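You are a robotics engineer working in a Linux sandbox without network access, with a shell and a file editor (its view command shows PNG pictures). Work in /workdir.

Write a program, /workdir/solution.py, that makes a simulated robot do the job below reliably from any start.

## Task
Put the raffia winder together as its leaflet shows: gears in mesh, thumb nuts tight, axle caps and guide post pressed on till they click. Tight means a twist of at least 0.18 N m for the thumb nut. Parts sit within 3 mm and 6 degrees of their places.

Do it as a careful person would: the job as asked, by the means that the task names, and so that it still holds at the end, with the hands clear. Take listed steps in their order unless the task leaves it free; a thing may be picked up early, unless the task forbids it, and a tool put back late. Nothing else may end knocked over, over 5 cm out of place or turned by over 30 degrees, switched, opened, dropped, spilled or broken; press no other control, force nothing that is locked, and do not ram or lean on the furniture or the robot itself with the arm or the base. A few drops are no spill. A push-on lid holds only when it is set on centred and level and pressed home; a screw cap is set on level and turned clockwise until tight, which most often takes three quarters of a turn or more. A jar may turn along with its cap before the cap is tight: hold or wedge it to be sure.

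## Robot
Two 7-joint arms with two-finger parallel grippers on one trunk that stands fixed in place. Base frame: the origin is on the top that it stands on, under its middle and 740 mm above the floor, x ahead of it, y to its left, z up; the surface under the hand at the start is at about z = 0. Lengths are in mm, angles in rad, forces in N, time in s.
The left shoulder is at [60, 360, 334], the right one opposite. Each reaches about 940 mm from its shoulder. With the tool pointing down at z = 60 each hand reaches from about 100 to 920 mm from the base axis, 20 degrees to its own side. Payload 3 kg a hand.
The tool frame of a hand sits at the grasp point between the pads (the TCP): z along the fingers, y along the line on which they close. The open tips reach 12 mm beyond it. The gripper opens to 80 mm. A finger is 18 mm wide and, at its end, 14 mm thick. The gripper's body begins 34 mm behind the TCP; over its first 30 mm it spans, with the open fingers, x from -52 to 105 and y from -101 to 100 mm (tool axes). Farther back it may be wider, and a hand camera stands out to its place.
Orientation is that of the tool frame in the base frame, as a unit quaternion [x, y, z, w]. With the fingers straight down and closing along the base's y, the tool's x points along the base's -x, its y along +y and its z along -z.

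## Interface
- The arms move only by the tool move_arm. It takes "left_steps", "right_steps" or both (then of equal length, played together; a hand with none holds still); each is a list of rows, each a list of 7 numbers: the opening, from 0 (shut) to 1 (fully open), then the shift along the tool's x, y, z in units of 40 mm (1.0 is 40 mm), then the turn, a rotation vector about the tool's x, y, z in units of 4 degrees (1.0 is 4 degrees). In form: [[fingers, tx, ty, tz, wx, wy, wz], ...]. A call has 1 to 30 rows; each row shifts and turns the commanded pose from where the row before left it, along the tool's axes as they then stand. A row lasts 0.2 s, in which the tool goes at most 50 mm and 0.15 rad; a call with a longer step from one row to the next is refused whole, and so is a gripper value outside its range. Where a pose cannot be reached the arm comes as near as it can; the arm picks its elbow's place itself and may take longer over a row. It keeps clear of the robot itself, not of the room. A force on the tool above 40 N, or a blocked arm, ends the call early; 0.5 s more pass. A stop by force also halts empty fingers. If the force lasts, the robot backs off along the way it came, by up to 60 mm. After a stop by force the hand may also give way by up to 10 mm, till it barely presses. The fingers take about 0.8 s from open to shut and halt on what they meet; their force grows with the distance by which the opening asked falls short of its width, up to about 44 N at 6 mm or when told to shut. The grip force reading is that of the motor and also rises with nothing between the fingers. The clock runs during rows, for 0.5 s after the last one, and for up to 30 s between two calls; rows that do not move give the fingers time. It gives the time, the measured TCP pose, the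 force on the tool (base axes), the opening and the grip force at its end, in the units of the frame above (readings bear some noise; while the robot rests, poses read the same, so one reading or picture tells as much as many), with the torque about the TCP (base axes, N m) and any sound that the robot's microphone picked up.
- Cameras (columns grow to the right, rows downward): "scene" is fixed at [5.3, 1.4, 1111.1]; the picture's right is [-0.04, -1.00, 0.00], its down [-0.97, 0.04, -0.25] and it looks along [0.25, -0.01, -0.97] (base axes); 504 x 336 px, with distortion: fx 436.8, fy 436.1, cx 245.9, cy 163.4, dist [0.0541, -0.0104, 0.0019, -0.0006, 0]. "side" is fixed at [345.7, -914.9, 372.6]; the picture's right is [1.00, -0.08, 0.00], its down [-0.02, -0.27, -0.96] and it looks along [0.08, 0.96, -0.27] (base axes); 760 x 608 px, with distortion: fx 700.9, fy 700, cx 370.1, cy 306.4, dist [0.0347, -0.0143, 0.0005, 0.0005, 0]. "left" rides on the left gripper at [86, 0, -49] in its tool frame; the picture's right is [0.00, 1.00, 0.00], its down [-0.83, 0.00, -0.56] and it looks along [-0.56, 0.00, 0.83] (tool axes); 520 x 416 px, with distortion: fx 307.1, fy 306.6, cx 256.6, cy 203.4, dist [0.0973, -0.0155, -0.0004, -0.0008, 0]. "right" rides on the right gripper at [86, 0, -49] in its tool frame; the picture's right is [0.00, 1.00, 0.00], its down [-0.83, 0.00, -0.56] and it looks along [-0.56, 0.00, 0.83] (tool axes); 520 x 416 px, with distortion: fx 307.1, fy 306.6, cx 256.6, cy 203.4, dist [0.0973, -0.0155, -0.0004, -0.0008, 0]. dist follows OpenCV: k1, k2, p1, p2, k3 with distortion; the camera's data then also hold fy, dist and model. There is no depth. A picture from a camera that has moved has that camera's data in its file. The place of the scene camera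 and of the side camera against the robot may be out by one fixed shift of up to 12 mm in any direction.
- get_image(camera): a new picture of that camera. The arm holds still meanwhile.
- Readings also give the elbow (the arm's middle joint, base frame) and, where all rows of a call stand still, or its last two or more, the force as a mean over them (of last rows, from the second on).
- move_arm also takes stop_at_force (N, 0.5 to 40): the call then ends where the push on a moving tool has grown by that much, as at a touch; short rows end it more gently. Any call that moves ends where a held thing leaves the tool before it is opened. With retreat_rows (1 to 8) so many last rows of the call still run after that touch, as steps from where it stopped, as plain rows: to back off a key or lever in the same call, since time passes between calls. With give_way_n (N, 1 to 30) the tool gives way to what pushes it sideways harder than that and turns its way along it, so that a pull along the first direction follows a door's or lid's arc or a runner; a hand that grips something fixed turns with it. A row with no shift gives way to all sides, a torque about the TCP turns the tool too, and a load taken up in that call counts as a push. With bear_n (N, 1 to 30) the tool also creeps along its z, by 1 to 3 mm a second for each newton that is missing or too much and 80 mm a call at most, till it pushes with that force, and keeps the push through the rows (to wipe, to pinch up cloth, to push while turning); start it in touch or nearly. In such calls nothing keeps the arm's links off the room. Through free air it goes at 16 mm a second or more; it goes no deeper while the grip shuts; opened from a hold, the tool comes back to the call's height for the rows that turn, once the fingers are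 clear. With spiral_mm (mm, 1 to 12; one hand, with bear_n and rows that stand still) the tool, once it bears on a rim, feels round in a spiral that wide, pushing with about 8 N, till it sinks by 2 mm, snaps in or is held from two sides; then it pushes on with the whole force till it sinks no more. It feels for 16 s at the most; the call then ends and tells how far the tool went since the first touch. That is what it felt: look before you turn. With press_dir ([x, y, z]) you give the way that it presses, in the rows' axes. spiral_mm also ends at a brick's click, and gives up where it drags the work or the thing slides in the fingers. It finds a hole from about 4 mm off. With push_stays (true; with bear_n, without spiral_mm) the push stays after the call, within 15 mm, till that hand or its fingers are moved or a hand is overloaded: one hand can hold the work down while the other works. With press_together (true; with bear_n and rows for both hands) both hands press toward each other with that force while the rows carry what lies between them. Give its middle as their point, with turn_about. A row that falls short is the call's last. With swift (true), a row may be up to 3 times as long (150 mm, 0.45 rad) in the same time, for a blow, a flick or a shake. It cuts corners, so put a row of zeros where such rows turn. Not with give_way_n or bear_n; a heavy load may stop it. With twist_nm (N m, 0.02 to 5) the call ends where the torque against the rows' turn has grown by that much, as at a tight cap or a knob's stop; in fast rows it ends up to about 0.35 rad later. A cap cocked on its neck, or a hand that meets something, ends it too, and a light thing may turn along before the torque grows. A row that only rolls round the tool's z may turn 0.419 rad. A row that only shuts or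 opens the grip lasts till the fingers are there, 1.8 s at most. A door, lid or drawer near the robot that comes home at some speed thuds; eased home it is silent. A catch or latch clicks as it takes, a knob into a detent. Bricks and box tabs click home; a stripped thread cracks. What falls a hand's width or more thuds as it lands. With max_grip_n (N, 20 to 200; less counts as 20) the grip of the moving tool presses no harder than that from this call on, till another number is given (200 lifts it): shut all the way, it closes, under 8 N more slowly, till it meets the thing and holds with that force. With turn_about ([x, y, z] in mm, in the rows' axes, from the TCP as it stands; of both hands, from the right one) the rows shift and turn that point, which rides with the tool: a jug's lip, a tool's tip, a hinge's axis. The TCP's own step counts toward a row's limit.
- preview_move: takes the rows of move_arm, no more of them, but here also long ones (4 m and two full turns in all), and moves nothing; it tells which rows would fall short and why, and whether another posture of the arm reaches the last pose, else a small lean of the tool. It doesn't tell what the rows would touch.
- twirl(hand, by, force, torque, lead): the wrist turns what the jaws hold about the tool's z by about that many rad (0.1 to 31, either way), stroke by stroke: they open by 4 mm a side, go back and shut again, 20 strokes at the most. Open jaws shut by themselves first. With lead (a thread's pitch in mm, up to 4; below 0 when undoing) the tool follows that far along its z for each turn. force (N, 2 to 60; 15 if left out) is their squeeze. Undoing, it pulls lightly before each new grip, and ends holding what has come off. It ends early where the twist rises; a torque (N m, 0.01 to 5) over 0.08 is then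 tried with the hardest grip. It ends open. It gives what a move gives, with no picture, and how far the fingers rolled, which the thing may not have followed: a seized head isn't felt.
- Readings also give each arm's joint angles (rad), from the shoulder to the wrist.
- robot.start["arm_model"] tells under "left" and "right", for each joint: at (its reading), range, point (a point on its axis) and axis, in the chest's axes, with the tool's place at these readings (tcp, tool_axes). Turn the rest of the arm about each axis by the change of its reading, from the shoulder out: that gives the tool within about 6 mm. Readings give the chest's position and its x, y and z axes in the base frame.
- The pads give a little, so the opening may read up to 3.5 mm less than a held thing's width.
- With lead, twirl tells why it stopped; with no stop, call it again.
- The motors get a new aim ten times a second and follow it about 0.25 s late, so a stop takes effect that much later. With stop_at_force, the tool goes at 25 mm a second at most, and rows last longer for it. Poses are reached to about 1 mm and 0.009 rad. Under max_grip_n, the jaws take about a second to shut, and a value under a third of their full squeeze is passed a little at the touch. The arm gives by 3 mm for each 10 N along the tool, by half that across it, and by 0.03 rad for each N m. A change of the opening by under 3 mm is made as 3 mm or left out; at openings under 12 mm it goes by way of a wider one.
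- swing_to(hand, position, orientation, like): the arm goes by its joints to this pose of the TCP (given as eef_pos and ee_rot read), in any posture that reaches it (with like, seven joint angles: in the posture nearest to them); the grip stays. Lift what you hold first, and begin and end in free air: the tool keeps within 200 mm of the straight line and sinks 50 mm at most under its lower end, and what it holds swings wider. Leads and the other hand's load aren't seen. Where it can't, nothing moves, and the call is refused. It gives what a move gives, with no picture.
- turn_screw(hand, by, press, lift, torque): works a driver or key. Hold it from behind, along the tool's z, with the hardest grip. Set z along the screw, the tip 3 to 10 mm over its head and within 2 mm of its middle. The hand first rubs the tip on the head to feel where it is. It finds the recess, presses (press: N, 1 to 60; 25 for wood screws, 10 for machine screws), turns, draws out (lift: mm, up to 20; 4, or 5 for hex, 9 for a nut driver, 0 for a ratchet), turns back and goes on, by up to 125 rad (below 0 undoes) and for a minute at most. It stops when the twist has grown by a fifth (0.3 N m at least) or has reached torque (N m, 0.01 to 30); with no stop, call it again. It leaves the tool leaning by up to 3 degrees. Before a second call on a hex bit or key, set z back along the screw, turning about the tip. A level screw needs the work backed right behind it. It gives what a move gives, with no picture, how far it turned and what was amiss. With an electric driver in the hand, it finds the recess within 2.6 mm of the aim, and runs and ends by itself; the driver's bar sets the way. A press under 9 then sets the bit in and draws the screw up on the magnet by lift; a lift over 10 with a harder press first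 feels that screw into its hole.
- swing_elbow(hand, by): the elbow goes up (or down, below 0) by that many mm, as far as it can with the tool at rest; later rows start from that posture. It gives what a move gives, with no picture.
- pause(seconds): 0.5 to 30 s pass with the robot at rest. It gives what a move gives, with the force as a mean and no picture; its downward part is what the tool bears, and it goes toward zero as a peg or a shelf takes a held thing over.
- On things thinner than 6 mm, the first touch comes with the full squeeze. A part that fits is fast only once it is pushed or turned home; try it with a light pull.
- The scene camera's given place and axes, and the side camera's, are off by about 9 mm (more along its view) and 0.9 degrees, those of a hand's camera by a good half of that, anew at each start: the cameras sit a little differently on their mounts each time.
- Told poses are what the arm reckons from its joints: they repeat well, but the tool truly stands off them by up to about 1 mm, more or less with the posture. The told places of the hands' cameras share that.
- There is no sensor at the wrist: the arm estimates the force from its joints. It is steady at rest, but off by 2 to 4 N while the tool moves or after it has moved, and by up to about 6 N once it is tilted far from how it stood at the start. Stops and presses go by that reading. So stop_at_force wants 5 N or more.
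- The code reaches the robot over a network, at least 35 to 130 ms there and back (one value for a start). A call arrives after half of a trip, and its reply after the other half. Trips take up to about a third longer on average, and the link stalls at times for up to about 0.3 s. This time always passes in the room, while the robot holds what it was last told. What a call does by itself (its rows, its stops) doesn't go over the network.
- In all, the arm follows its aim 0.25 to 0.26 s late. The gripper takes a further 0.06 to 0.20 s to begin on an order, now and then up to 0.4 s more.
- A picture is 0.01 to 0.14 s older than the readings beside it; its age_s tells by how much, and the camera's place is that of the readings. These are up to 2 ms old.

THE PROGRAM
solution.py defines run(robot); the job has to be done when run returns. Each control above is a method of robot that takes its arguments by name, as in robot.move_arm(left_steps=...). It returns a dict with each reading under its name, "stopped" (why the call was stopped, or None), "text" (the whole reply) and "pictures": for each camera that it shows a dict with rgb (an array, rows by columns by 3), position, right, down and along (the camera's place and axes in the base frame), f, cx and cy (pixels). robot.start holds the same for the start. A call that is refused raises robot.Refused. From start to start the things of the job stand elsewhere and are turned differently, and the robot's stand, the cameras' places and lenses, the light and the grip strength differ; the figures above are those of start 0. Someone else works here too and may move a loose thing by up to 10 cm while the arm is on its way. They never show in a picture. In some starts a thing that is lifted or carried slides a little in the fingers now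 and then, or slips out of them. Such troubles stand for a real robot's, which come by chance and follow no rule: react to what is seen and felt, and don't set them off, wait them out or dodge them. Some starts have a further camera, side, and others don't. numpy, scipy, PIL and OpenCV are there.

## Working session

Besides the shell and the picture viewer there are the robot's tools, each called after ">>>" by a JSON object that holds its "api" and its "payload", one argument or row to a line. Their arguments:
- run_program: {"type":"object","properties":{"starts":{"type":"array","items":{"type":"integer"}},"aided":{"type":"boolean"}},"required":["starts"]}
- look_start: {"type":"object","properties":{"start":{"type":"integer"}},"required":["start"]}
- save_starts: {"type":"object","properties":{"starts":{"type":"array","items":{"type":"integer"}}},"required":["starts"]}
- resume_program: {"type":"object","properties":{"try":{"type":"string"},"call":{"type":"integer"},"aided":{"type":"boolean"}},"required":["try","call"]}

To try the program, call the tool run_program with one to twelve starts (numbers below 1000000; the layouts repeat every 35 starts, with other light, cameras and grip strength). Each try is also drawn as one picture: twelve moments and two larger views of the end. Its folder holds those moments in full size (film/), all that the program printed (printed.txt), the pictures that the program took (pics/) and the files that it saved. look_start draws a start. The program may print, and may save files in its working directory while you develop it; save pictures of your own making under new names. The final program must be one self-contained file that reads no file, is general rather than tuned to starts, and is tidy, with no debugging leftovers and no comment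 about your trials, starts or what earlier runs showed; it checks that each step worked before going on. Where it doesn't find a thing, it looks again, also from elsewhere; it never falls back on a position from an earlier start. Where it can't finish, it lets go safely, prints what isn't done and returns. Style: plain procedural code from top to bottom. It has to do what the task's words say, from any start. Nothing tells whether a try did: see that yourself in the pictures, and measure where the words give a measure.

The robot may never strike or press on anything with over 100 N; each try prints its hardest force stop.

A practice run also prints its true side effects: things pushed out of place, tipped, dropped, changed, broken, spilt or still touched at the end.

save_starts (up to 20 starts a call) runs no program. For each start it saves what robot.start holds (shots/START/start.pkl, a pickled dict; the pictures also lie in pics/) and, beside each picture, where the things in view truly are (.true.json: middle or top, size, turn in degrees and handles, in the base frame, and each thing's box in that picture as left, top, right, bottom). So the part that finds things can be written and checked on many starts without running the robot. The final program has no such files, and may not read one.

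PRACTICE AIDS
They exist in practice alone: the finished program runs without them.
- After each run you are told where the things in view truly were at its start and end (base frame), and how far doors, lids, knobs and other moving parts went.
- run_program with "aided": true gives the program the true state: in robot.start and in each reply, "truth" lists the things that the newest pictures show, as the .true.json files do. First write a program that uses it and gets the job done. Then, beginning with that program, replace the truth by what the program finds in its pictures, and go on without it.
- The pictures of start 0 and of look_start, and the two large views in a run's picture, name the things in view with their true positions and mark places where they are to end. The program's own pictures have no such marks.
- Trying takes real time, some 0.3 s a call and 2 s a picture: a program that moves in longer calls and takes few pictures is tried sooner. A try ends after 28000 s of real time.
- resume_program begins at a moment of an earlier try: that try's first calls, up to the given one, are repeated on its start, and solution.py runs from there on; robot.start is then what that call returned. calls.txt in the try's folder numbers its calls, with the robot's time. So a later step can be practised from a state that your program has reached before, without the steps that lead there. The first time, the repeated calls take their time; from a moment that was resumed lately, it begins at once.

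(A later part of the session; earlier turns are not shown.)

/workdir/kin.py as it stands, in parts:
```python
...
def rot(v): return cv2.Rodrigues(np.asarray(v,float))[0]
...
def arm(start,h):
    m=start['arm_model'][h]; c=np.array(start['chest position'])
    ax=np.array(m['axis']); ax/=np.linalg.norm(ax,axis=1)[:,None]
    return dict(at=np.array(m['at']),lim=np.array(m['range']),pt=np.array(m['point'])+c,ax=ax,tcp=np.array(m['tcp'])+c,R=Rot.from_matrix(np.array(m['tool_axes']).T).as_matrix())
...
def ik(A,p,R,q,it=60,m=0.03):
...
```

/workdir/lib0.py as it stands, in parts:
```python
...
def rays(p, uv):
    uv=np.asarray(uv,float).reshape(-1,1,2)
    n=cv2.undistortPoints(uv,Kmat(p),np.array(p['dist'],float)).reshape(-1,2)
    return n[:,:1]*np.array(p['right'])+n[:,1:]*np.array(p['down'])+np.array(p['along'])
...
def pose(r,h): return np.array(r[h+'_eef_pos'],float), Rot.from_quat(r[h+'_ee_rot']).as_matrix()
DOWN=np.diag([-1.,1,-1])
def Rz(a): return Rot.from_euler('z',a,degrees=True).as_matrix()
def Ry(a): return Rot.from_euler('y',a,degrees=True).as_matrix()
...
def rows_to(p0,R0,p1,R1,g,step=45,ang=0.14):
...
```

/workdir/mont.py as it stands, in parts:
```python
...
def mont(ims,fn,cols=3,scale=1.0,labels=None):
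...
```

```bash
cd /workdir; python3 -c "
from kin import *; from mont import *
L=pickle.load(open('runs/005_start0/log.pkl','rb'))
O={'a':[(1,233,197),(8,196,121)],'b':[(1,313,197),(8,249,121)],'c':[(1,229,265),(8,190,158)],'d':[(1,317,265),(8,249,158)],'top':[(1,279,86),(8,204,22)],'cap':[(20,287,178),(18,210,78)]}
for k,v in O.items():
    A=np.zeros((3,3));b=np.zeros(3)
    for i,x,y in v:
        p=L[i]['pic'];d=rays(p,[[519-x,415-y]])[0];d/=np.linalg.norm(d);M=np.eye(3)-np.outer(d,d);A+=M;b+=M@p['position']
    print(k,np.linalg.solve(A,b))
ims=[L[i]['pic']['rgb'][::-1,::-1] for i in (21,22,23)]
mont([ims[0][0:200,40:380],ims[2][0:200,0:340]],'v/a.png',1,4)
"

```

```text
a [503.85 270.5   19.07]
b [502.44 229.92  20.95]
c [466.09 270.05  18.48]
d [467.5  229.78  16.97]
top [486.76 250.14  94.47]
cap [ 434.22 -239.63   23.49]
```

View /workdir/v/a.png

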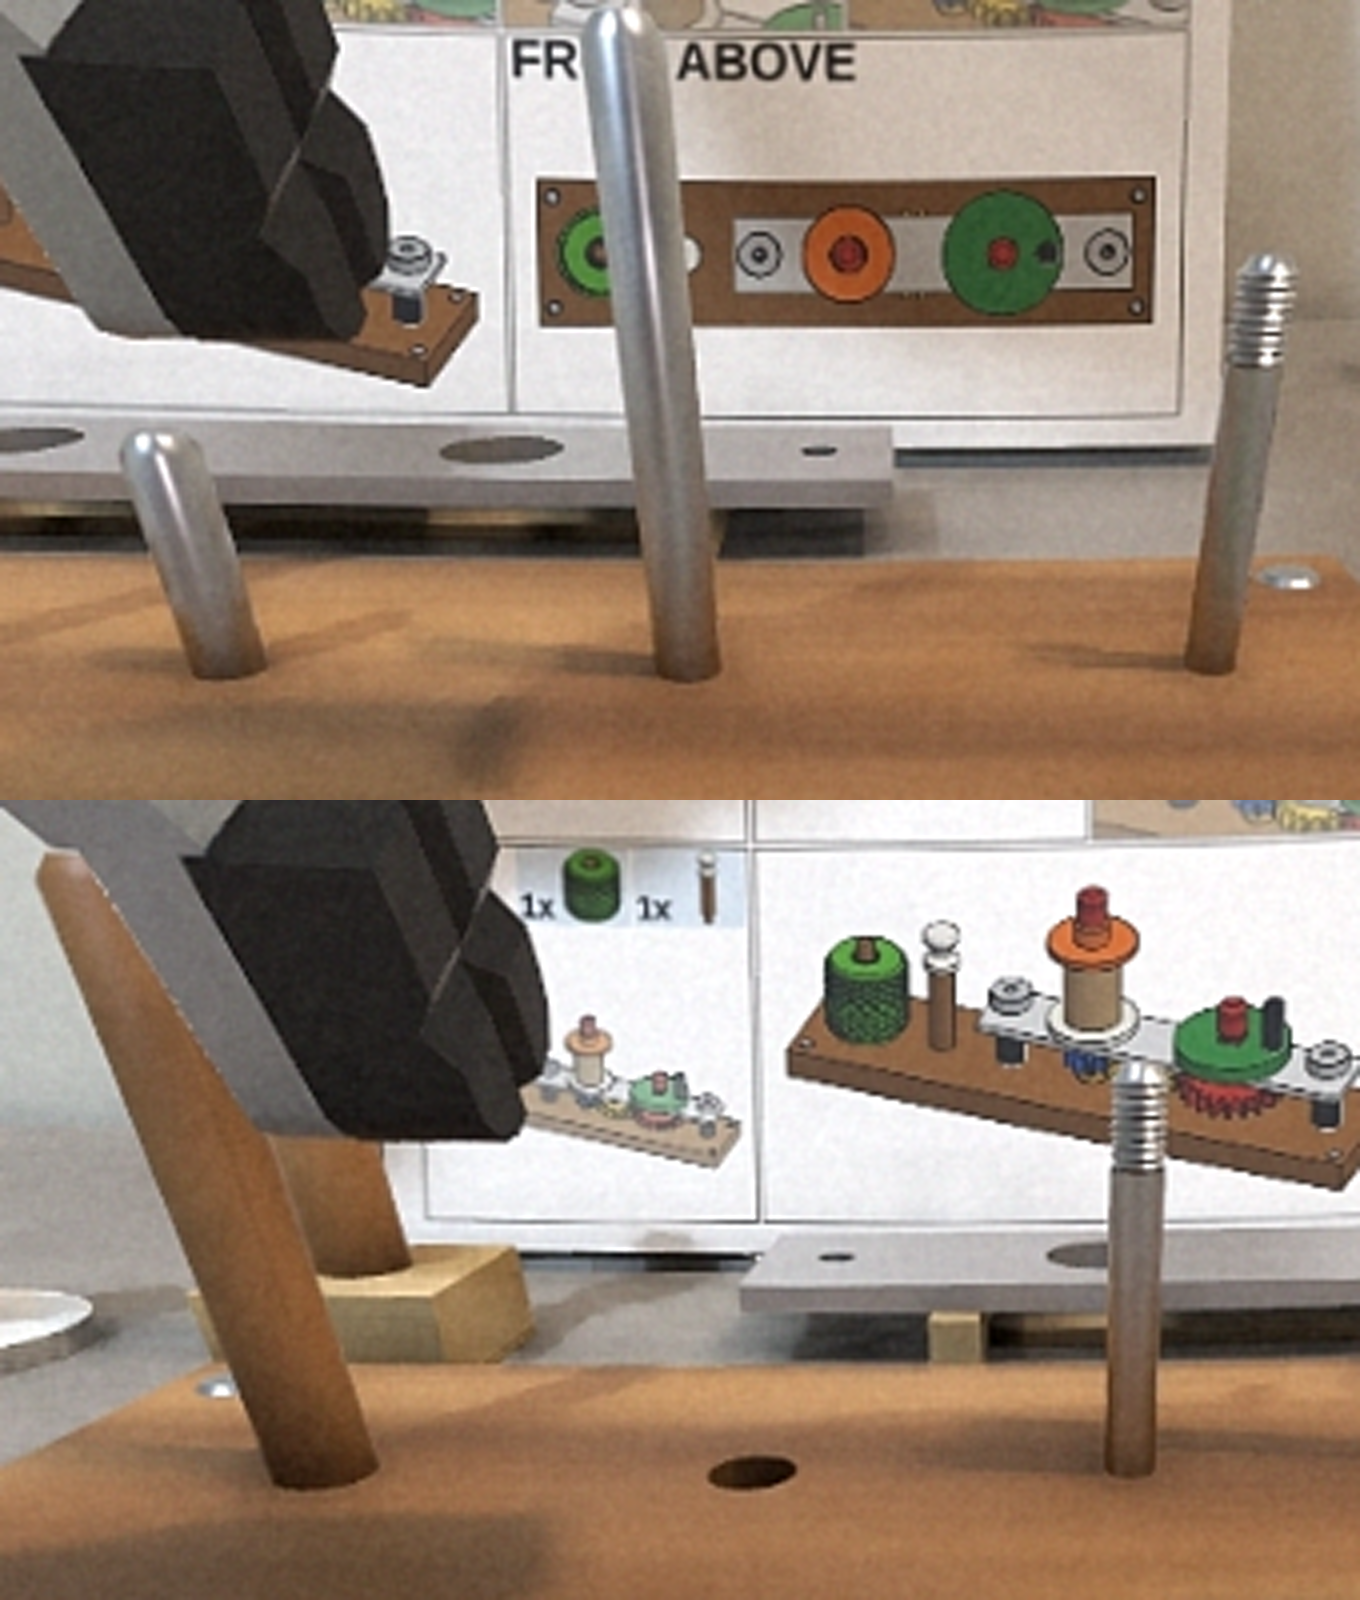

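```bash
cd /workdir; cat > ex.py <<'EOF'
W={}
SH={'left':np.array([60,360.]),'right':np.array([60,-360.])}
SG={'left':-1,'right':1}
def init(robot):
    W.update(robot=robot,r=robot.start,log=[],cmd={h:pose(robot.start,h) for h in SH},g={h:robot.start[h+'_grip_width']/80 for h in SH},A={h:arm(robot.start,h) for h in SH})
    for h in SH: W['g'][h]=min(1,W['g'][h])
def call(name,**k):
    r=getattr(W['robot'],name)(**k)
    if 't' in r: W['r']=r
    return r
def mv(h,pts,g=None,step=45,ang=0.14,still=0,**k):
    if g is not None: W['g'][h]=g/80
    p0,R0=W['cmd'][h];rows=[]
    for p,R in pts:
        p=np.array(p,float);R=R0 if R is None else R
        rows+=rows_to(p0,R0,p,R,W['g'][h],step,ang);p0,R0=p,R
    rows+=[[W['g'][h],0,0,0,0,0,0]]*still
    W['cmd'][h]=(p0,R0)
    for i in range(0,len(rows),30):
        r=call('move_arm',**{h+'_steps':rows[i:i+30]},**k)
        if r['stopped']: break
    p1,R1=pose(r,h)
    if r['stopped'] or np.linalg.norm(p1-p0)>3 or 'bear_n' in k:
        if not k: print('!! short',h,p0,p1,r['stopped'],r['text'].split('\n')[-1])
        W['cmd'][h]=(p1,R1)
    return r
def grip(h,g,**k): return mv(h,[],g=g,still=1,**k)
def snap(h,name,cam=None):
    cam=cam or h
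    q=call('get_image',camera=cam)
    W['log'].append(dict(name=name,hand=cam,pic=q['pictures'][cam],truth=q.get('truth'),r={k:v for k,v in W['r'].items() if k!='pictures'}))
    return q['pictures'][cam]
def solve(h,p,R):
    A=W['A'][h];d=np.array(p)[:2]-SH[h];az=np.arctan2(d[1],d[0])*SG[h]
    c=[ik(A,np.array(p,float),R,[az,0,0,2.3,k5,0.8,k]) for k in (-2.5,0,1.5) for k5 in (0,1,-1)]
    return min(c,key=lambda x:round(x[1])+0.1*abs(x[0][2])+0.01*abs(x[0][4]))
def swing(h,p,R):
    q,e=solve(h,p,R)
    try:
        r=call('swing_to',hand=h,position=[float(x) for x in p],orientation=[float(x) for x in Rot.from_matrix(R).as_quat()],like=[float(x) for x in q])
        W['cmd'][h]=(np.array(p,float),R)
        print('swing',h,np.array(p),e,q,np.array(r[h+'_joint angles']),pose(r,h)[0]-p,r['stopped'])
        return True
    except W['robot'].Refused as ex:
        print('refused',h,p,e,ex); return False
def save(): pickle.dump(W['log'],open('log.pkl','wb'))
EOF
cat > t.py <<'EOF'
def run(robot):
    init(robot)
    try: main()
    finally: save()
def viewer(h,c,yaw,tilt=56):
    R=Rz(yaw)@Ry(-tilt)@DOWN
    return np.array(c)-R@[86,0,-49],R
def main():
    # gripper seen from the side
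    swing('left',[430,130,260],DOWN)
    swing('right',*viewer('right',[400,-150,300],90))
    snap('right','hand side'); snap('right','side','side')
    mv('left',[([430,130,260],Rz(-90)@DOWN)]); snap('right','hand back')
    mv('left',[([430,130,260],Rz(-45)@DOWN),([430,130,260],Rz(45)@DOWN),([430,130,260],Rz(90)@DOWN)]); snap('right','hand cam')
    SHOW=Rz(-90)@Ry(-90)@DOWN
    swing('left',[400,60,300],SHOW); snap('right','hand below')
    mv('left',[([400,-40,290],Rz(25)@SHOW)]); snap('right','hand below')
    mv('left',[([400,60,300],SHOW)])
    things=[('post',(485,250),88,26,0),('reel',(488,344),48,28,0),('flange',(216,163),21,20,-60),('nut',(244,78),14,26,-60),('bush',(229,-190),13.3,19,-70)]
    for name,xy,z,d,yaw in things:
        R=Rz(yaw)@DOWN
        if name=='flange': up=[280,100,200]
        else: up=[*xy,200]
        swing('left',up,R)
        mv('left',[([*up[:2],z+40],R),([*xy,z+25],R)],g=d+20); mv('left',[([*xy,z],R)],step=15)
        r=grip('left',0); print(name,r['left_grip_width'],r['left_grasp_force'])
        snap('left',name+' held')
        r=mv('left',[([*xy,z+25],R)],step=10); print(r['left_force'],r['stopped'])
        mv('left',[([*up[:2],z+40],R),(up,R)])
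        snap('left',name+' held up')
        swing('left',[400,60,300],SHOW)
        mv('left',[([400,-25,290],SHOW)]); snap('right',name)
        mv('left',[([400,-25,290],Rz(35)@SHOW)]); snap('right',name)
        mv('left',[([400,60,300],SHOW)])
        swing('left',up,R)
        mv('left',[([*up[:2],z+40],R),([*xy,z+25],R)]); mv('left',[([*xy,z],R)],step=8,stop_at_force=8)
        grip('left',d+20); mv('left',[([*xy,z+25],R),([*up[:2],z+40],R),(up,R)])
EOF
(cat lib0.py; tail -n +2 kin.py; cat ex.py t.py) > solution.py
```

```text
(no output)
```

>>> {"api": "run_program", "payload": {
  "starts": [0]
}}

```text
start 0: the program ran to its end; ended at 163 s after 109 calls; force stops 0; side effects: none; picture: runs/007_start0/film.png
truly, at the start (base frame, mm): brass bush middle [229.0, -190.0, 5.0], turned 81.0 degrees; brass bush middle [347.0, 362.0, 5.0], turned 159.0 degrees; brass bush middle [308.0, -293.0, 5.0], turned -148.0 degrees; large gear middle [498.0, -368.0, 20.0], turned -146.0 degrees; small gear middle [231.0, -357.0, 20.0], turned -77.0 degrees; middle gear middle [374.0, -377.0, 9.0], turned 19.0 degrees; pillar middle [137.0, 217.0, 14.0], turned -54.0 degrees; pillar middle [178.0, 302.0, 14.0], turned -158.0 degrees; gear guard middle [500.0, 65.0, 15.0], turned -90.0 degrees; hand wheel middle [252.0, -92.0, 20.0], turned 174.0 degrees; reel middle [488.0, 344.0, 27.0], turned 20.0 degrees; card core middle [85.0, 220.0, 24.0], turned -173.0 degrees; top flange middle [216.0, 163.0, 9.0], turned -141.0 degrees; small raffia spool middle [179.0, 431.0, 25.0], turned -76.0 degrees; thumb nut middle [244.0, 78.0, 7.0], turned -33.0 degrees; thumb nut middle [393.0, -236.0, 7.0], turned 96.0 degrees
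truly, at the end (base frame, mm): brass bush middle [228.0, -189.0, 5.0], turned 89.0 degrees; brass bush middle [347.0, 362.0, 5.0], turned 159.0 degrees; brass bush middle [308.0, -293.0, 5.0], turned -148.0 degrees; large gear middle [498.0, -368.0, 20.0], turned -146.0 degrees; small gear middle [231.0, -357.0, 20.0], turned -77.0 degrees; middle gear middle [374.0, -377.0, 9.0], turned 19.0 degrees; pillar middle [137.0, 217.0, 14.0], turned -54.0 degrees; pillar middle [178.0, 302.0, 14.0], turned -158.0 degrees; gear guard middle [502.0, 66.0, 15.0], turned -91.0 degrees; hand wheel middle [252.0, -92.0, 20.0], turned 174.0 degrees; reel middle [489.0, 343.0, 27.0], turned 20.0 degrees; card core middle [85.0, 220.0, 24.0], turned -173.0 degrees; top flange middle [215.0, 163.0, 9.0], turned -140.0 degrees; small raffia spool middle [179.0, 431.0, 25.0], turned -76.0 degrees; thumb nut middle [465.0, 76.0, 7.0], turned -163.0 degrees; thumb nut middle [393.0, -236.0, 7.0], turned 96.0 degrees
5e-07 it found no way there; nothing moved
!! short left [400.  60. 300.] [404.8  60.1 300.4] None chest axes: [[1.0, 0.0, 0.0], [0.0, 1.0, 0.0], [0.0, 0.0, 1.0]]
refused left [488, 344, 200] 6.36538313336064e-08 it found no way there; nothing moved
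swing left [280 100 200] 1.0372820775582272e-06 [ 0.87 -0.41  0.    2.88 -0.    0.67 -0.18] [ 0.85 -0.41  0.02  2.88  0.01  0.67 -0.18] [-0.1 -0.9 -0.1] None
flange 20.6 44.2
[2.0, 0.6, -0.1] None
!! short left [280. 100. 200.] [279.8 100.4  89.3] None chest axes: [[1.0, -0.0001, 0.0], [0.0001, 1.0, 0.0], [0.0, 0.0, 1.0]]
refused left [400, 60, 300] 3.6178882809987175e-07 it found no way there; nothing moved
!! short left [400.  60. 300.] [431.5  53.9 299.5] None chest axes: [[1.0, 0.0001, 0.0], [-0.0001, 1.0, 0.0], [0.0, 0.0, 1.0]]
swing left [280 100 200] 1.0372820775582272e-06 [ 0.87 -0.41  0.    2.88 -0.    0.67 -0.18] [ 0.86 -0.41  0.02  2.88  0.01  0.67 -0.18] [-0.6 -0.2 -0.1] None
swing left [244  78 200] 2.4997510190959653e-08 [ 0.99 -0.42 -0.    2.89 -0.    0.67 -0.05] [ 0.97 -0.43  0.03  2.89  0.01  0.67 -0.05] [-0.5 -0.5 -0.3] None
nut 25.0 44.4
[0.5, -1.3, -1.6] None
refused left [400, 60, 300] 3.6178882809987175e-07 it found no way there; nothing moved
!! short left [400. -25. 290.] [402.6 -22.8 288.4] None chest axes: [[1.0, 0.0, 0.0], [0.0, 1.0, 0.0], [0.0, 0.0, 1.0]]
!! short left [400.  60. 300.] [402.6 -22.8 288.3] None chest axes: [[1.0, 0.0, 0.0], [0.0, 1.0, 0.0], [0.0, 0.0, 1.0]]
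refused left [244, 78, 200] 2.4997510190959653e-08 it found no way there; nothing moved
!! short left [244.  78.  39.] [402.6 -22.8 288.3] None chest axes: [[1.0, 0.0, 0.0], [0.0, 1.0, 0.0], [0.0, 0.0, 1.0]]
!! short left [244.  78. 200.] [402.6 -22.8 288.3] None chest axes: [[1.0, 0.0, 0.0], [0.0, 1.0, 0.0], [0.0, 0.0, 1.0]]
swing left [ 229 -190  200] 2.9811897839493725e-08 [ 1.27  0.25  0.    2.11 -0.    0.79  0.05] [ 1.25  0.25  0.02  2.11 -0.01  0.78  0.06] [-0.2 -0.1 -0.2] None
bush 16.8 44.1
[0.3, 0.3, -1.1] None
swing left [400  60 300] 3.6178882809987175e-07 [ 0.31 -0.14 -0.    2.73  1.83  1.41 -2.61] [ 0.37 -0.14 -0.07  2.73  1.83  1.41 -2.61] [ 0.   0.6 -0.4] None
!! short left [400.  60. 300.] [405.1  59.7 299.8] None chest axes: [[1.0, 0.0001, 0.0], [-0.0001, 1.0, 0.0], [0.0, 0.0, 1.0]]
refused left [229, -190, 200] 2.9811897839493725e-08 it found no way there; nothing moved
!! short left [ 229.  -190.    38.3] [ 240.3 -176.7   67.7] None chest axes: [[1.0, 0.0, 0.0], [0.0, 1.0, 0.0], [0.0, 0.0, 1.0]]
```

```bash
cd /workdir; head -16 runs/007_start0/printed.txt | cut -c1-200; python3 -c "
from kin import *; from mont import *
L=pickle.load(open('runs/007_start0/log.pkl','rb'))
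print([(i,l['name']) for i,l in enumerate(L)])
S=[L[i] for i in (0,2,3,4,5)]
mont([l['pic']['rgb'][::-1,::-1] for l in S]+[L[1]['pic']['rgb'][:416,150:670]],'v/a.png',3,1)
S=L[6:]
mont([l['pic']['rgb'][::-1,::-1][:300,90:430] for l in S],'v/b.png',4,1,[l['name'] for l in S])
"
```

```text
swing left [430 130 260] 2.0109760407771086e-07 [ 0.56 -0.24  0.    2.53 -0.    0.84  0.56] [ 0.52 -0.24  0.04  2.53  0.02  0.84  0.54] [0.2 0.3 0.2] None
swing right [400.   -61.29 343.9 ] 7.707751053365032e-07 [ 0.51 -0.43 -0.    2.66  1.31  0.85 -1.96] [ 0.5  -0.43  0.01  2.66  1.31  0.85 -1.96] [-0.4   0.69 -0.1 ] None
swing left [400  60 300] 3.6178882809987175e-07 [ 0.31 -0.14 -0.    2.73  1.83  1.41 -2.61] [ 0.32 -0.14 -0.02  2.73  1.83  1.41 -2.61] [0.2 0.2 0.1] None
swing left [485 250 200] 3.646637482932446e-07 [ 0.25 -0.11 -0.    2.58 -0.    0.67  0.25] [ 0.21 -0.11  0.04  2.58  0.01  0.67  0.24] [ 0.2 -0.1 -0.2] None
post 21.9 44.3
[-0.5, -0.4, -0.5] None
refused left [400, 60, 300] 3.6178882809987175e-07 it found no way there; nothing moved
!! short left [400.  60. 300.] [404.3  60.5 299.7] None chest axes: [[1.0, 0.0, 0.0], [0.0, 1.0, 0.0], [0.0, 0.0, 1.0]]
refused left [485, 250, 200] 3.646637482932446e-07 it found no way there; nothing moved
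swing left [488 344 200] 6.36538313336064e-08 [ 0.04 -0.14 -0.    2.61 -0.    0.66  0.04] [ 0.05 -0.14 -0.01  2.62 -0.    0.66  0.04] [-0.2  0.3  0. ] None
reel 26.9 43.9
[0.3, 0.0, -0.5] None
refused left [400, 60, 300] 3.6178882809987175e-07 it found no way there; nothing moved
!! short left [400.  60. 300.] [404.8  60.1 300.4] None chest axes: [[1.0, 0.0, 0.0], [0.0, 1.0, 0.0], [0.0, 0.0, 1.0]]
refused left [488, 344, 200] 6.36538313336064e-08 it found no way there; nothing moved
swing left [280 100 200] 1.0372820775582272e-06 [ 0.87 -0.41  0.    2.88 -0.    0.67 -0.18] [ 0.85 -0.41  0.02  2.88  0.01  0.67 -0.18] [-0.1 -0.9 -0.1] None
[(0, 'hand side'), (1, 'side'), (2, 'hand back'), (3, 'hand cam'), (4, 'hand below'), (5, 'hand below'), (6, 'post held'), (7, 'post held up'), (8, 'post'), (9, 'post'), (10, 'reel held'), (11, 'reel held up'), (12, 'reel'), (13, 'reel'), (14, 'flange held'), (15, 'flange held up'), (16, 'flange'), (17, 'flange'), (18, 'nut held'), (19, 'nut held up'), (20, 'nut'), (21, 'nut'), (22, 'bush held'), (23, 'bush held up'), (24, 'bush'), (25, 'bush')]
```

View /workdir/v/a.png

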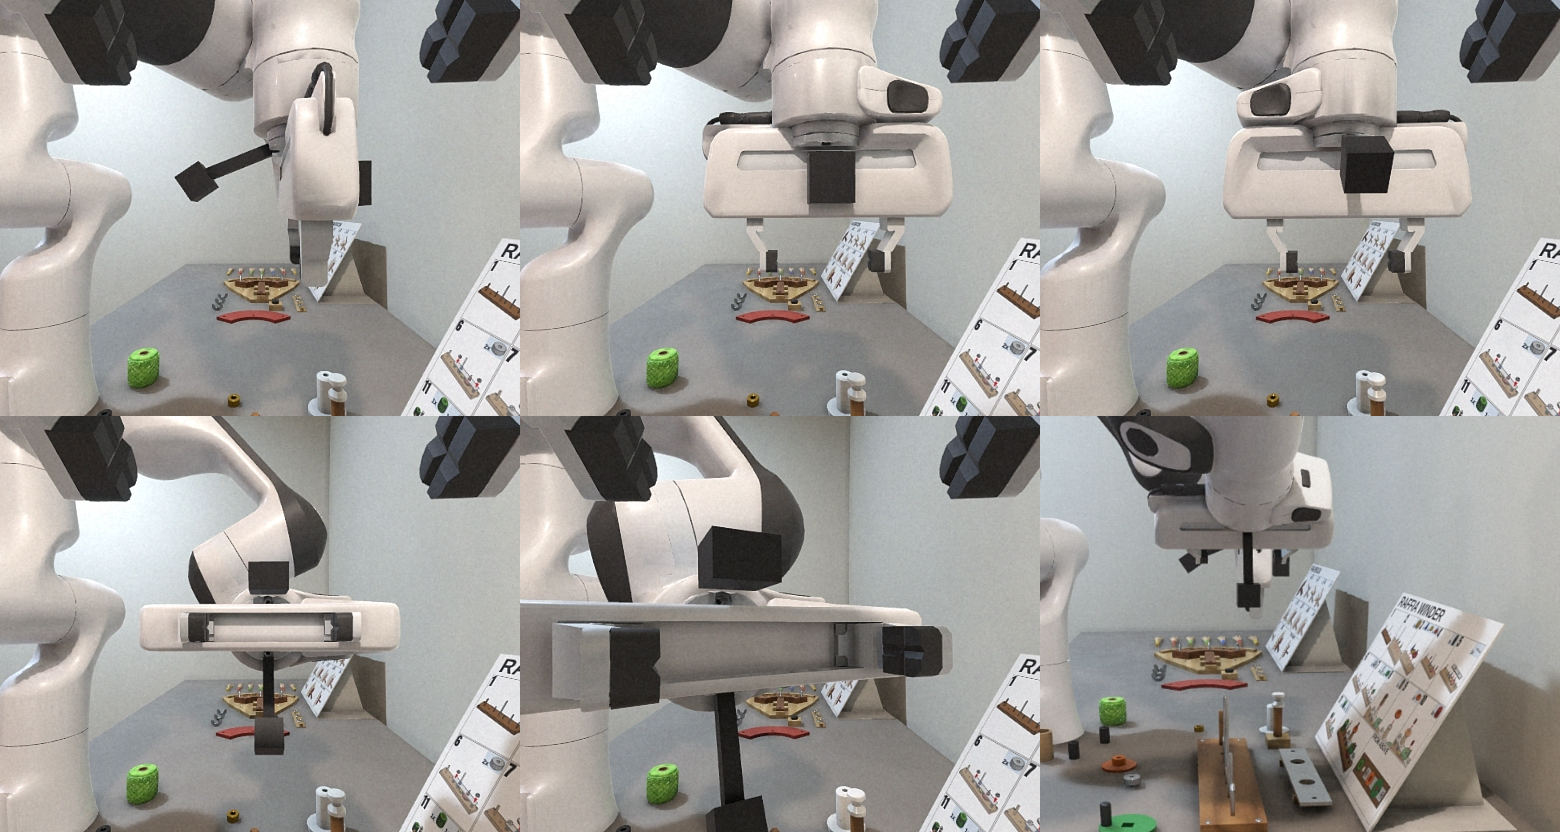

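View /workdir/v/b.png

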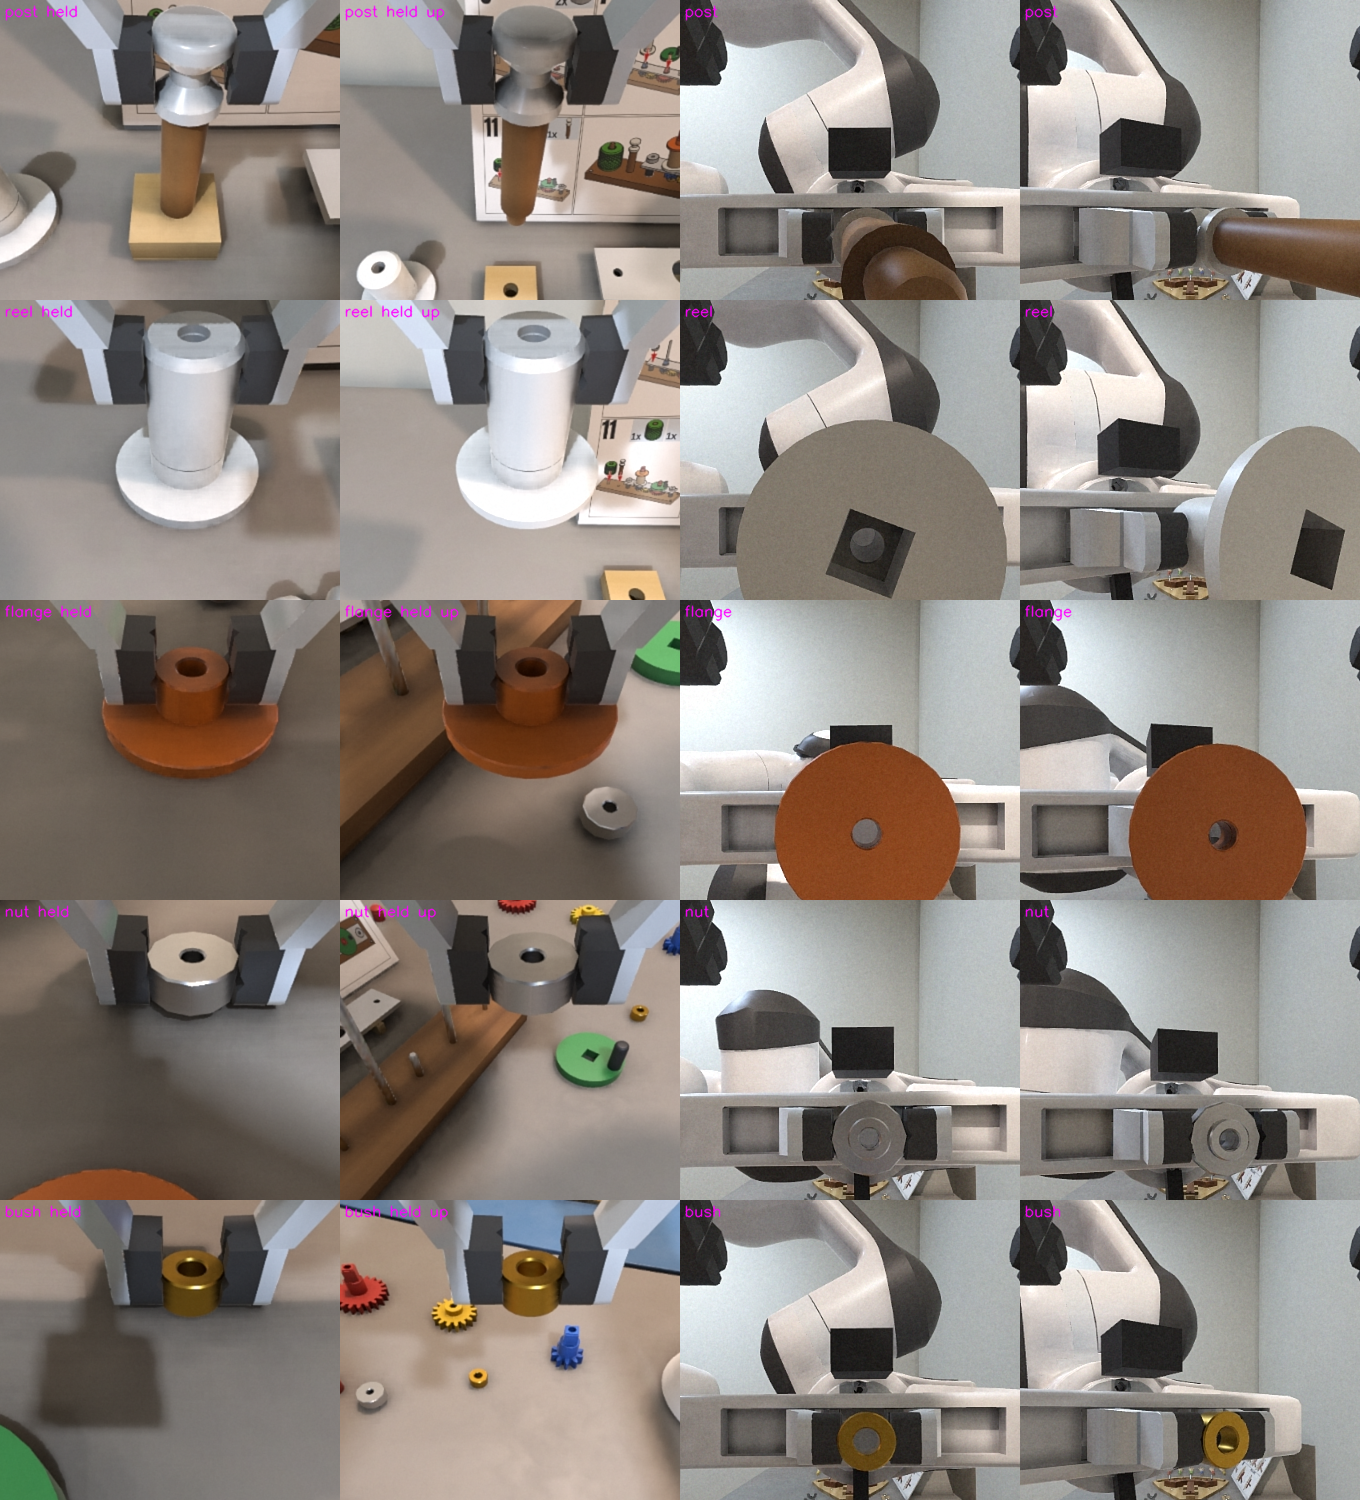

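```bash
cd /workdir; cat > reach.py <<'EOF'
from kin import *
SH={'left':np.array([60,360.]),'right':np.array([60,-360.])}
T={'brass bush':[-2,-41,-95],'small gear':[-2],'middle gear':[-41],'large gear':[-95],'pillar':[52,-158],'thumb nut':[52,-158],'gear guard':[-62],'reel':[-2],'hand wheel':[-95],'card core':[-2],'top flange':[-2],'small raffia spool':[148]}
for i in range(35):
    t=json.load(open(f'shots/{i}/pics/000_scene.true.json'))['things']
    g=[x for x in t if x['name']=='gear guard'][0]
    R=Rz(g['yaw']+90)[:2,:2];c=np.array(g['centre'][:2])+R@[-115,-5]
    ok=lambda p,h:320<np.linalg.norm(p-SH[h])<770
    out=[]
    for x in t:
        p=np.array(x['centre'][:2]);hs=[h for h in SH if ok(p,h)]
        both=[[h for h in hs if ok(c+R@[0,y],h)] for y in T[x['name']]]
        rr=[int(np.linalg.norm(p-SH[h])) for h in SH]
        if not hs: out.append('NONE %s %s'%(x['name'].split()[-1],rr))
        elif not all(both): out.append('over %s'%x['name'].split()[-1])
        if np.linalg.norm(p)<170: out.append('mast %s %s'%(x['name'].split()[-1],p))
    print(i,c.round(),[''.join(h[0] for h in SH if ok(c+R@[0,y],h)) for y in (148,98,52,-2,-41,-95,-158)],out)
EOF
python3 reach.py
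```

```text
0 [385.  60.] ['lr', 'lr', 'lr', 'lr', 'lr', 'lr', 'lr'] ['NONE bush [287, 776]', 'NONE gear [801, 314]', 'NONE spool [138, 799]']
1 [ 335. -140.] ['lr', 'lr', 'lr', 'lr', 'lr', 'l', 'l'] ['over bush', 'over bush', 'over gear', 'NONE wheel [780, 210]', 'over nut']
2 [385. -40.] ['lr', 'lr', 'lr', 'lr', 'lr', 'lr', 'lr'] ['mast core [ 97. -26.]', 'NONE nut [845, 255]']
3 [ 385. -240.] ['lr', 'lr', 'lr', 'lr', 'lr', 'lr', 'r'] ['NONE gear [790, 225]', 'over pillar', 'mast spool [148. -53.]']
4 [385. -40.] ['lr', 'lr', 'lr', 'lr', 'lr', 'lr', 'lr'] ['mast bush [144.  -4.]']
5 [385. -40.] ['lr', 'lr', 'lr', 'lr', 'lr', 'lr', 'lr'] ['mast reel [148. -37.]']
6 [385.  60.] ['lr', 'lr', 'lr', 'lr', 'lr', 'lr', 'lr'] ['NONE pillar [189, 812]', 'mast flange [164.  40.]']
7 [315.  53.] ['lr', 'lr', 'lr', 'lr', 'lr', 'lr', 'lr'] ['mast gear [ 85. 143.]', 'mast wheel [100. -68.]', 'mast nut [-62. -55.]']
8 [385. -40.] ['lr', 'lr', 'lr', 'lr', 'lr', 'lr', 'lr'] ['NONE core [271, 822]', 'NONE nut [826, 292]']
9 [385. -40.] ['lr', 'lr', 'lr', 'lr', 'lr', 'lr', 'lr'] []
10 [335. -90.] ['lr', 'lr', 'lr', 'lr', 'lr', 'lr', 'l'] ['mast pillar [ 87. -58.]', 'mast core [138.  79.]', 'NONE nut [805, 297]', 'NONE nut [803, 246]']
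11 [385. -90.] ['lr', 'lr', 'lr', 'lr', 'lr', 'lr', 'lr'] ['mast core [109. -44.]']
12 [385.  10.] ['lr', 'lr', 'lr', 'lr', 'lr', 'lr', 'lr'] ['NONE nut [825, 256]']
13 [385. -40.] ['lr', 'lr', 'lr', 'lr', 'lr', 'lr', 'lr'] ['NONE core [311, 779]', 'NONE nut [872, 290]']
14 [385.  60.] ['lr', 'lr', 'lr', 'lr', 'lr', 'lr', 'lr'] ['NONE reel [199, 846]', 'NONE core [273, 777]']
15 [ 385. -140.] ['lr', 'lr', 'lr', 'lr', 'lr', 'lr', 'lr'] ['NONE wheel [858, 141]', 'NONE nut [792, 258]']
16 [385. -40.] ['lr', 'lr', 'lr', 'lr', 'lr', 'lr', 'lr'] []
17 [385. -40.] ['lr', 'lr', 'lr', 'lr', 'lr', 'lr', 'lr'] ['NONE wheel [869, 304]', 'NONE flange [284, 771]']
18 [385. -40.] ['lr', 'lr', 'lr', 'lr', 'lr', 'lr', 'lr'] []
19 [385. -90.] ['lr', 'lr', 'lr', 'lr', 'lr', 'lr', 'lr'] ['NONE bush [271, 790]', 'NONE bush [806, 280]', 'NONE gear [859, 176]', 'mast pillar [140.  38.]']
20 [385. -40.] ['lr', 'lr', 'lr', 'lr', 'lr', 'lr', 'lr'] ['mast gear [158. -55.]']
21 [335. -90.] ['lr', 'lr', 'lr', 'lr', 'lr', 'lr', 'l'] ['NONE gear [870, 200]', 'over pillar', 'over pillar', 'mast pillar [96. 67.]', 'NONE nut [795, 196]']
22 [ 335. -140.] ['lr', 'lr', 'lr', 'lr', 'lr', 'l', 'l'] ['mast bush [152.  15.]', 'NONE bush [770, 316]', 'over gear', 'mast gear [ 95. -79.]', 'NONE wheel [833, 300]']
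23 [335. -40.] ['lr', 'lr', 'lr', 'lr', 'lr', 'lr', 'l'] ['over pillar', 'NONE wheel [807, 135]', 'mast reel [167.  -8.]']
24 [385. 160.] ['lr', 'lr', 'lr', 'lr', 'lr', 'lr', 'lr'] ['mast gear [  78. -137.]']
25 [ 385. -140.] ['lr', 'lr', 'lr', 'lr', 'lr', 'lr', 'lr'] ['NONE bush [863, 254]', 'NONE gear [810, 148]', 'NONE gear [932, 261]']
26 [385.  60.] ['lr', 'lr', 'lr', 'lr', 'lr', 'lr', 'lr'] ['mast gear [142.  45.]', 'NONE reel [259, 777]', 'NONE core [289, 901]', 'mast nut [159. -46.]']
27 [385.  60.] ['lr', 'lr', 'lr', 'lr', 'lr', 'lr', 'lr'] ['mast bush [110.  84.]', 'mast wheel [130. -57.]', 'NONE spool [309, 828]']
28 [385.  60.] ['lr', 'lr', 'lr', 'lr', 'lr', 'lr', 'lr'] []
29 [385.  10.] ['lr', 'lr', 'lr', 'lr', 'lr', 'lr', 'lr'] ['NONE wheel [820, 293]']
30 [385. 160.] ['lr', 'lr', 'lr', 'lr', 'lr', 'lr', 'lr'] ['mast gear [120. -90.]', 'NONE gear [201, 810]', 'NONE pillar [283, 809]']
31 [385. -40.] ['lr', 'lr', 'lr', 'lr', 'lr', 'lr', 'lr'] ['NONE wheel [862, 212]']
32 [385. -40.] ['lr', 'lr', 'lr', 'lr', 'lr', 'lr', 'lr'] ['NONE gear [819, 288]']
33 [385.  60.] ['lr', 'lr', 'lr', 'lr', 'lr', 'lr', 'lr'] []
34 [ 385. -140.] ['lr', 'lr', 'lr', 'lr', 'lr', 'lr', 'lr'] ['mast bush [88. 94.]', 'NONE bush [857, 277]']
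```

```bash
cd /workdir; cat > ex2.py <<'EOF'
def wrap(a): return (a+180)%360-180
def axes(yaw,tilt=0): return Rz(yaw)@Ry(-tilt)@DOWN
def polar(h,p,R):
    d=p[:2]-SH[h];az=np.degrees(np.arctan2(d[1],d[0]))
    Q=Rz(-az)@R@DOWN
    ax=np.cross([0,0,1.],Q[:,2]);n=np.linalg.norm(ax)
    lean=ax/max(n,1e-9)*np.arctan2(n,Q[2,2])
    S=rot(-lean)@Q
    rel=SG[h]*np.degrees(np.arctan2(S[1,0],S[0,0]))
    return np.array([az,np.linalg.norm(d),p[2],wrap(rel-45)+45,*np.degrees(lean[:2])])
def unpolar(h,c):
    az=np.radians(c[0])
    return np.array([*(SH[h]+c[1]*np.array([np.cos(az),np.sin(az)])),c[2]]),Rz(c[0])@rot(np.radians([c[4],c[5],0]))@Rz(SG[h]*c[3])@DOWN
def span(r,z,lean):
    a=np.radians(lean)
    return np.hypot(r+207*np.sin(a)-88*np.cos(a),z+207*np.cos(a)+88*np.sin(a)-334)
def eased(c):
    c=c.copy()
    while span(c[1],c[2],c[5])<236 and c[5]<60: c[5]+=0.5
    while span(c[1],c[2],c[5])>706 and c[5]>-45: c[5]-=0.5
    return c
def route(h,a,b,H):
    a=polar(h,*a);b=polar(h,*b);a1=a.copy();b1=b.copy();a1[2]=max(H,a[2]);b1[2]=max(H,b[2])
    out=[]
    for u,v in ((a,a1),(a1,b1),(b1,b)):
        d=np.abs(v-u)
        L=max(np.linalg.norm([np.radians(d[0])*max(u[1],v[1]),d[1],d[2]])/42,(abs(v[0]-u[0]+SG[h]*(v[3]-u[3]))+np.hypot(d[4],d[5]))/7.5)
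        if L<0.02: continue
        n=int(np.ceil(L))
        out+=[unpolar(h,eased(u+(v-u)*(i+1)/n)) for i in range(n)]
    return out
def travel(h,p,R,H=170,g=None):
    pts=route(h,W['cmd'][h],(np.array(p,float),R),H)
    if pts: return mv(h,pts,g=g,step=49,ang=0.148)
def park(h):
    travel(h,*unpolar(h,np.array([-SG[h]*50,420,330,0,0,0])),H=330)
def prev(h,pts):
    p0,R0=W['cmd'][h];rows=[]
    for p,R in pts:
        rows+=rows_to(p0,R0,p,R,W['g'][h],400,1.0);p0,R0=p,R
    return W['robot'].preview_move(**{h+'_steps':rows})['text']
def aim(h,target,yaw,dist,tilt=0):
    R=axes(yaw,tilt)
    return np.array(target,float)-R@(np.array([86,0,-49])+dist*np.array([-0.56,0,0.83])),R
def azim(h,p): d=np.array(p)[:2]-SH[h]; return np.degrees(np.arctan2(d[1],d[0]))
EOF
cat > t.py <<'EOF'
def run(robot):
    init(robot)
    try: main()
    finally: save()
def main():
    T=W['robot'].start['truth']
    T=T['things'] if isinstance(T,dict) else T
    park('left');park('right'); snap('left','scene','scene')
    g=[x for x in T if x['name']=='gear guard'][0]
    c=np.array(g['centre'])+[-115,-5,0];c[2]=0
    for h in SH:
        for az,rr in ((55,400),(10,400),(-30,400),(-65,400),(15,560),(-25,560)):
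            p,R=unpolar(h,np.array([-SG[h]*az,rr,320,0,0,20.]))
            travel(h,p,R,H=320); snap(h,'survey')
        for y,yaw,tilt,dist in ((120,0,0,230),(0,0,0,230),(-110,0,0,230),(-60,50,0,220),(-60,-50,0,220),(0,90,-10,240),(0,-90,-10,240),(90,45,0,220),(90,-45,0,220),(0,0,-20,300),(0,0,15,260)):
            rel=wrap(SG[h]*(yaw-azim(h,c+[0,y,0]))-45)+45
            if not -110<rel<200: continue
            travel(h,*aim(h,c+[0,y,45],yaw,dist,tilt),H=175); snap(h,'base')
        for yaw in (-30,30):
            travel(h,*aim(h,c+[115,5,17],yaw,230,-5),H=175); snap(h,'guard')
            travel(h,*aim(h,c+[100,190,50],yaw,170,0),H=175); snap(h,'post')
        travel(h,*aim(h,c+[220,20,90],0,400,5),H=175); snap(h,'leaflet')
        travel(h,*aim(h,[40,0,40],azim(h,[0,0])+SG[h]*20,330,0),H=175); snap(h,'mast')
        seen=set()
        for x in T:
            p=np.array(x['centre']);r=np.linalg.norm(p[:2]-SH[h])
            if x['name']=='gear guard' or x['name'] in seen or not 330<r<600 or p[0]<190: continue
            seen.add(x['name'])
            for rel,tilt,dist in ((0,0,125),(70,0,125),(-70,15,135)):
                q,R=aim(h,p,azim(h,p)+SG[h]*rel,dist,tilt)
                if abs(q[0]-c[0])<150 and abs(q[1]-c[1])<260: q,R=aim(h,p,azim(h,p)+SG[h]*rel,215,tilt)
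                travel(h,q,R,H=175 if rel==0 else 0); snap(h,x['name'])
        park(h)
EOF
(cat lib0.py; tail -n +2 kin.py; cat ex.py ex2.py t.py) > solution.py
```

```text
(no output)
```

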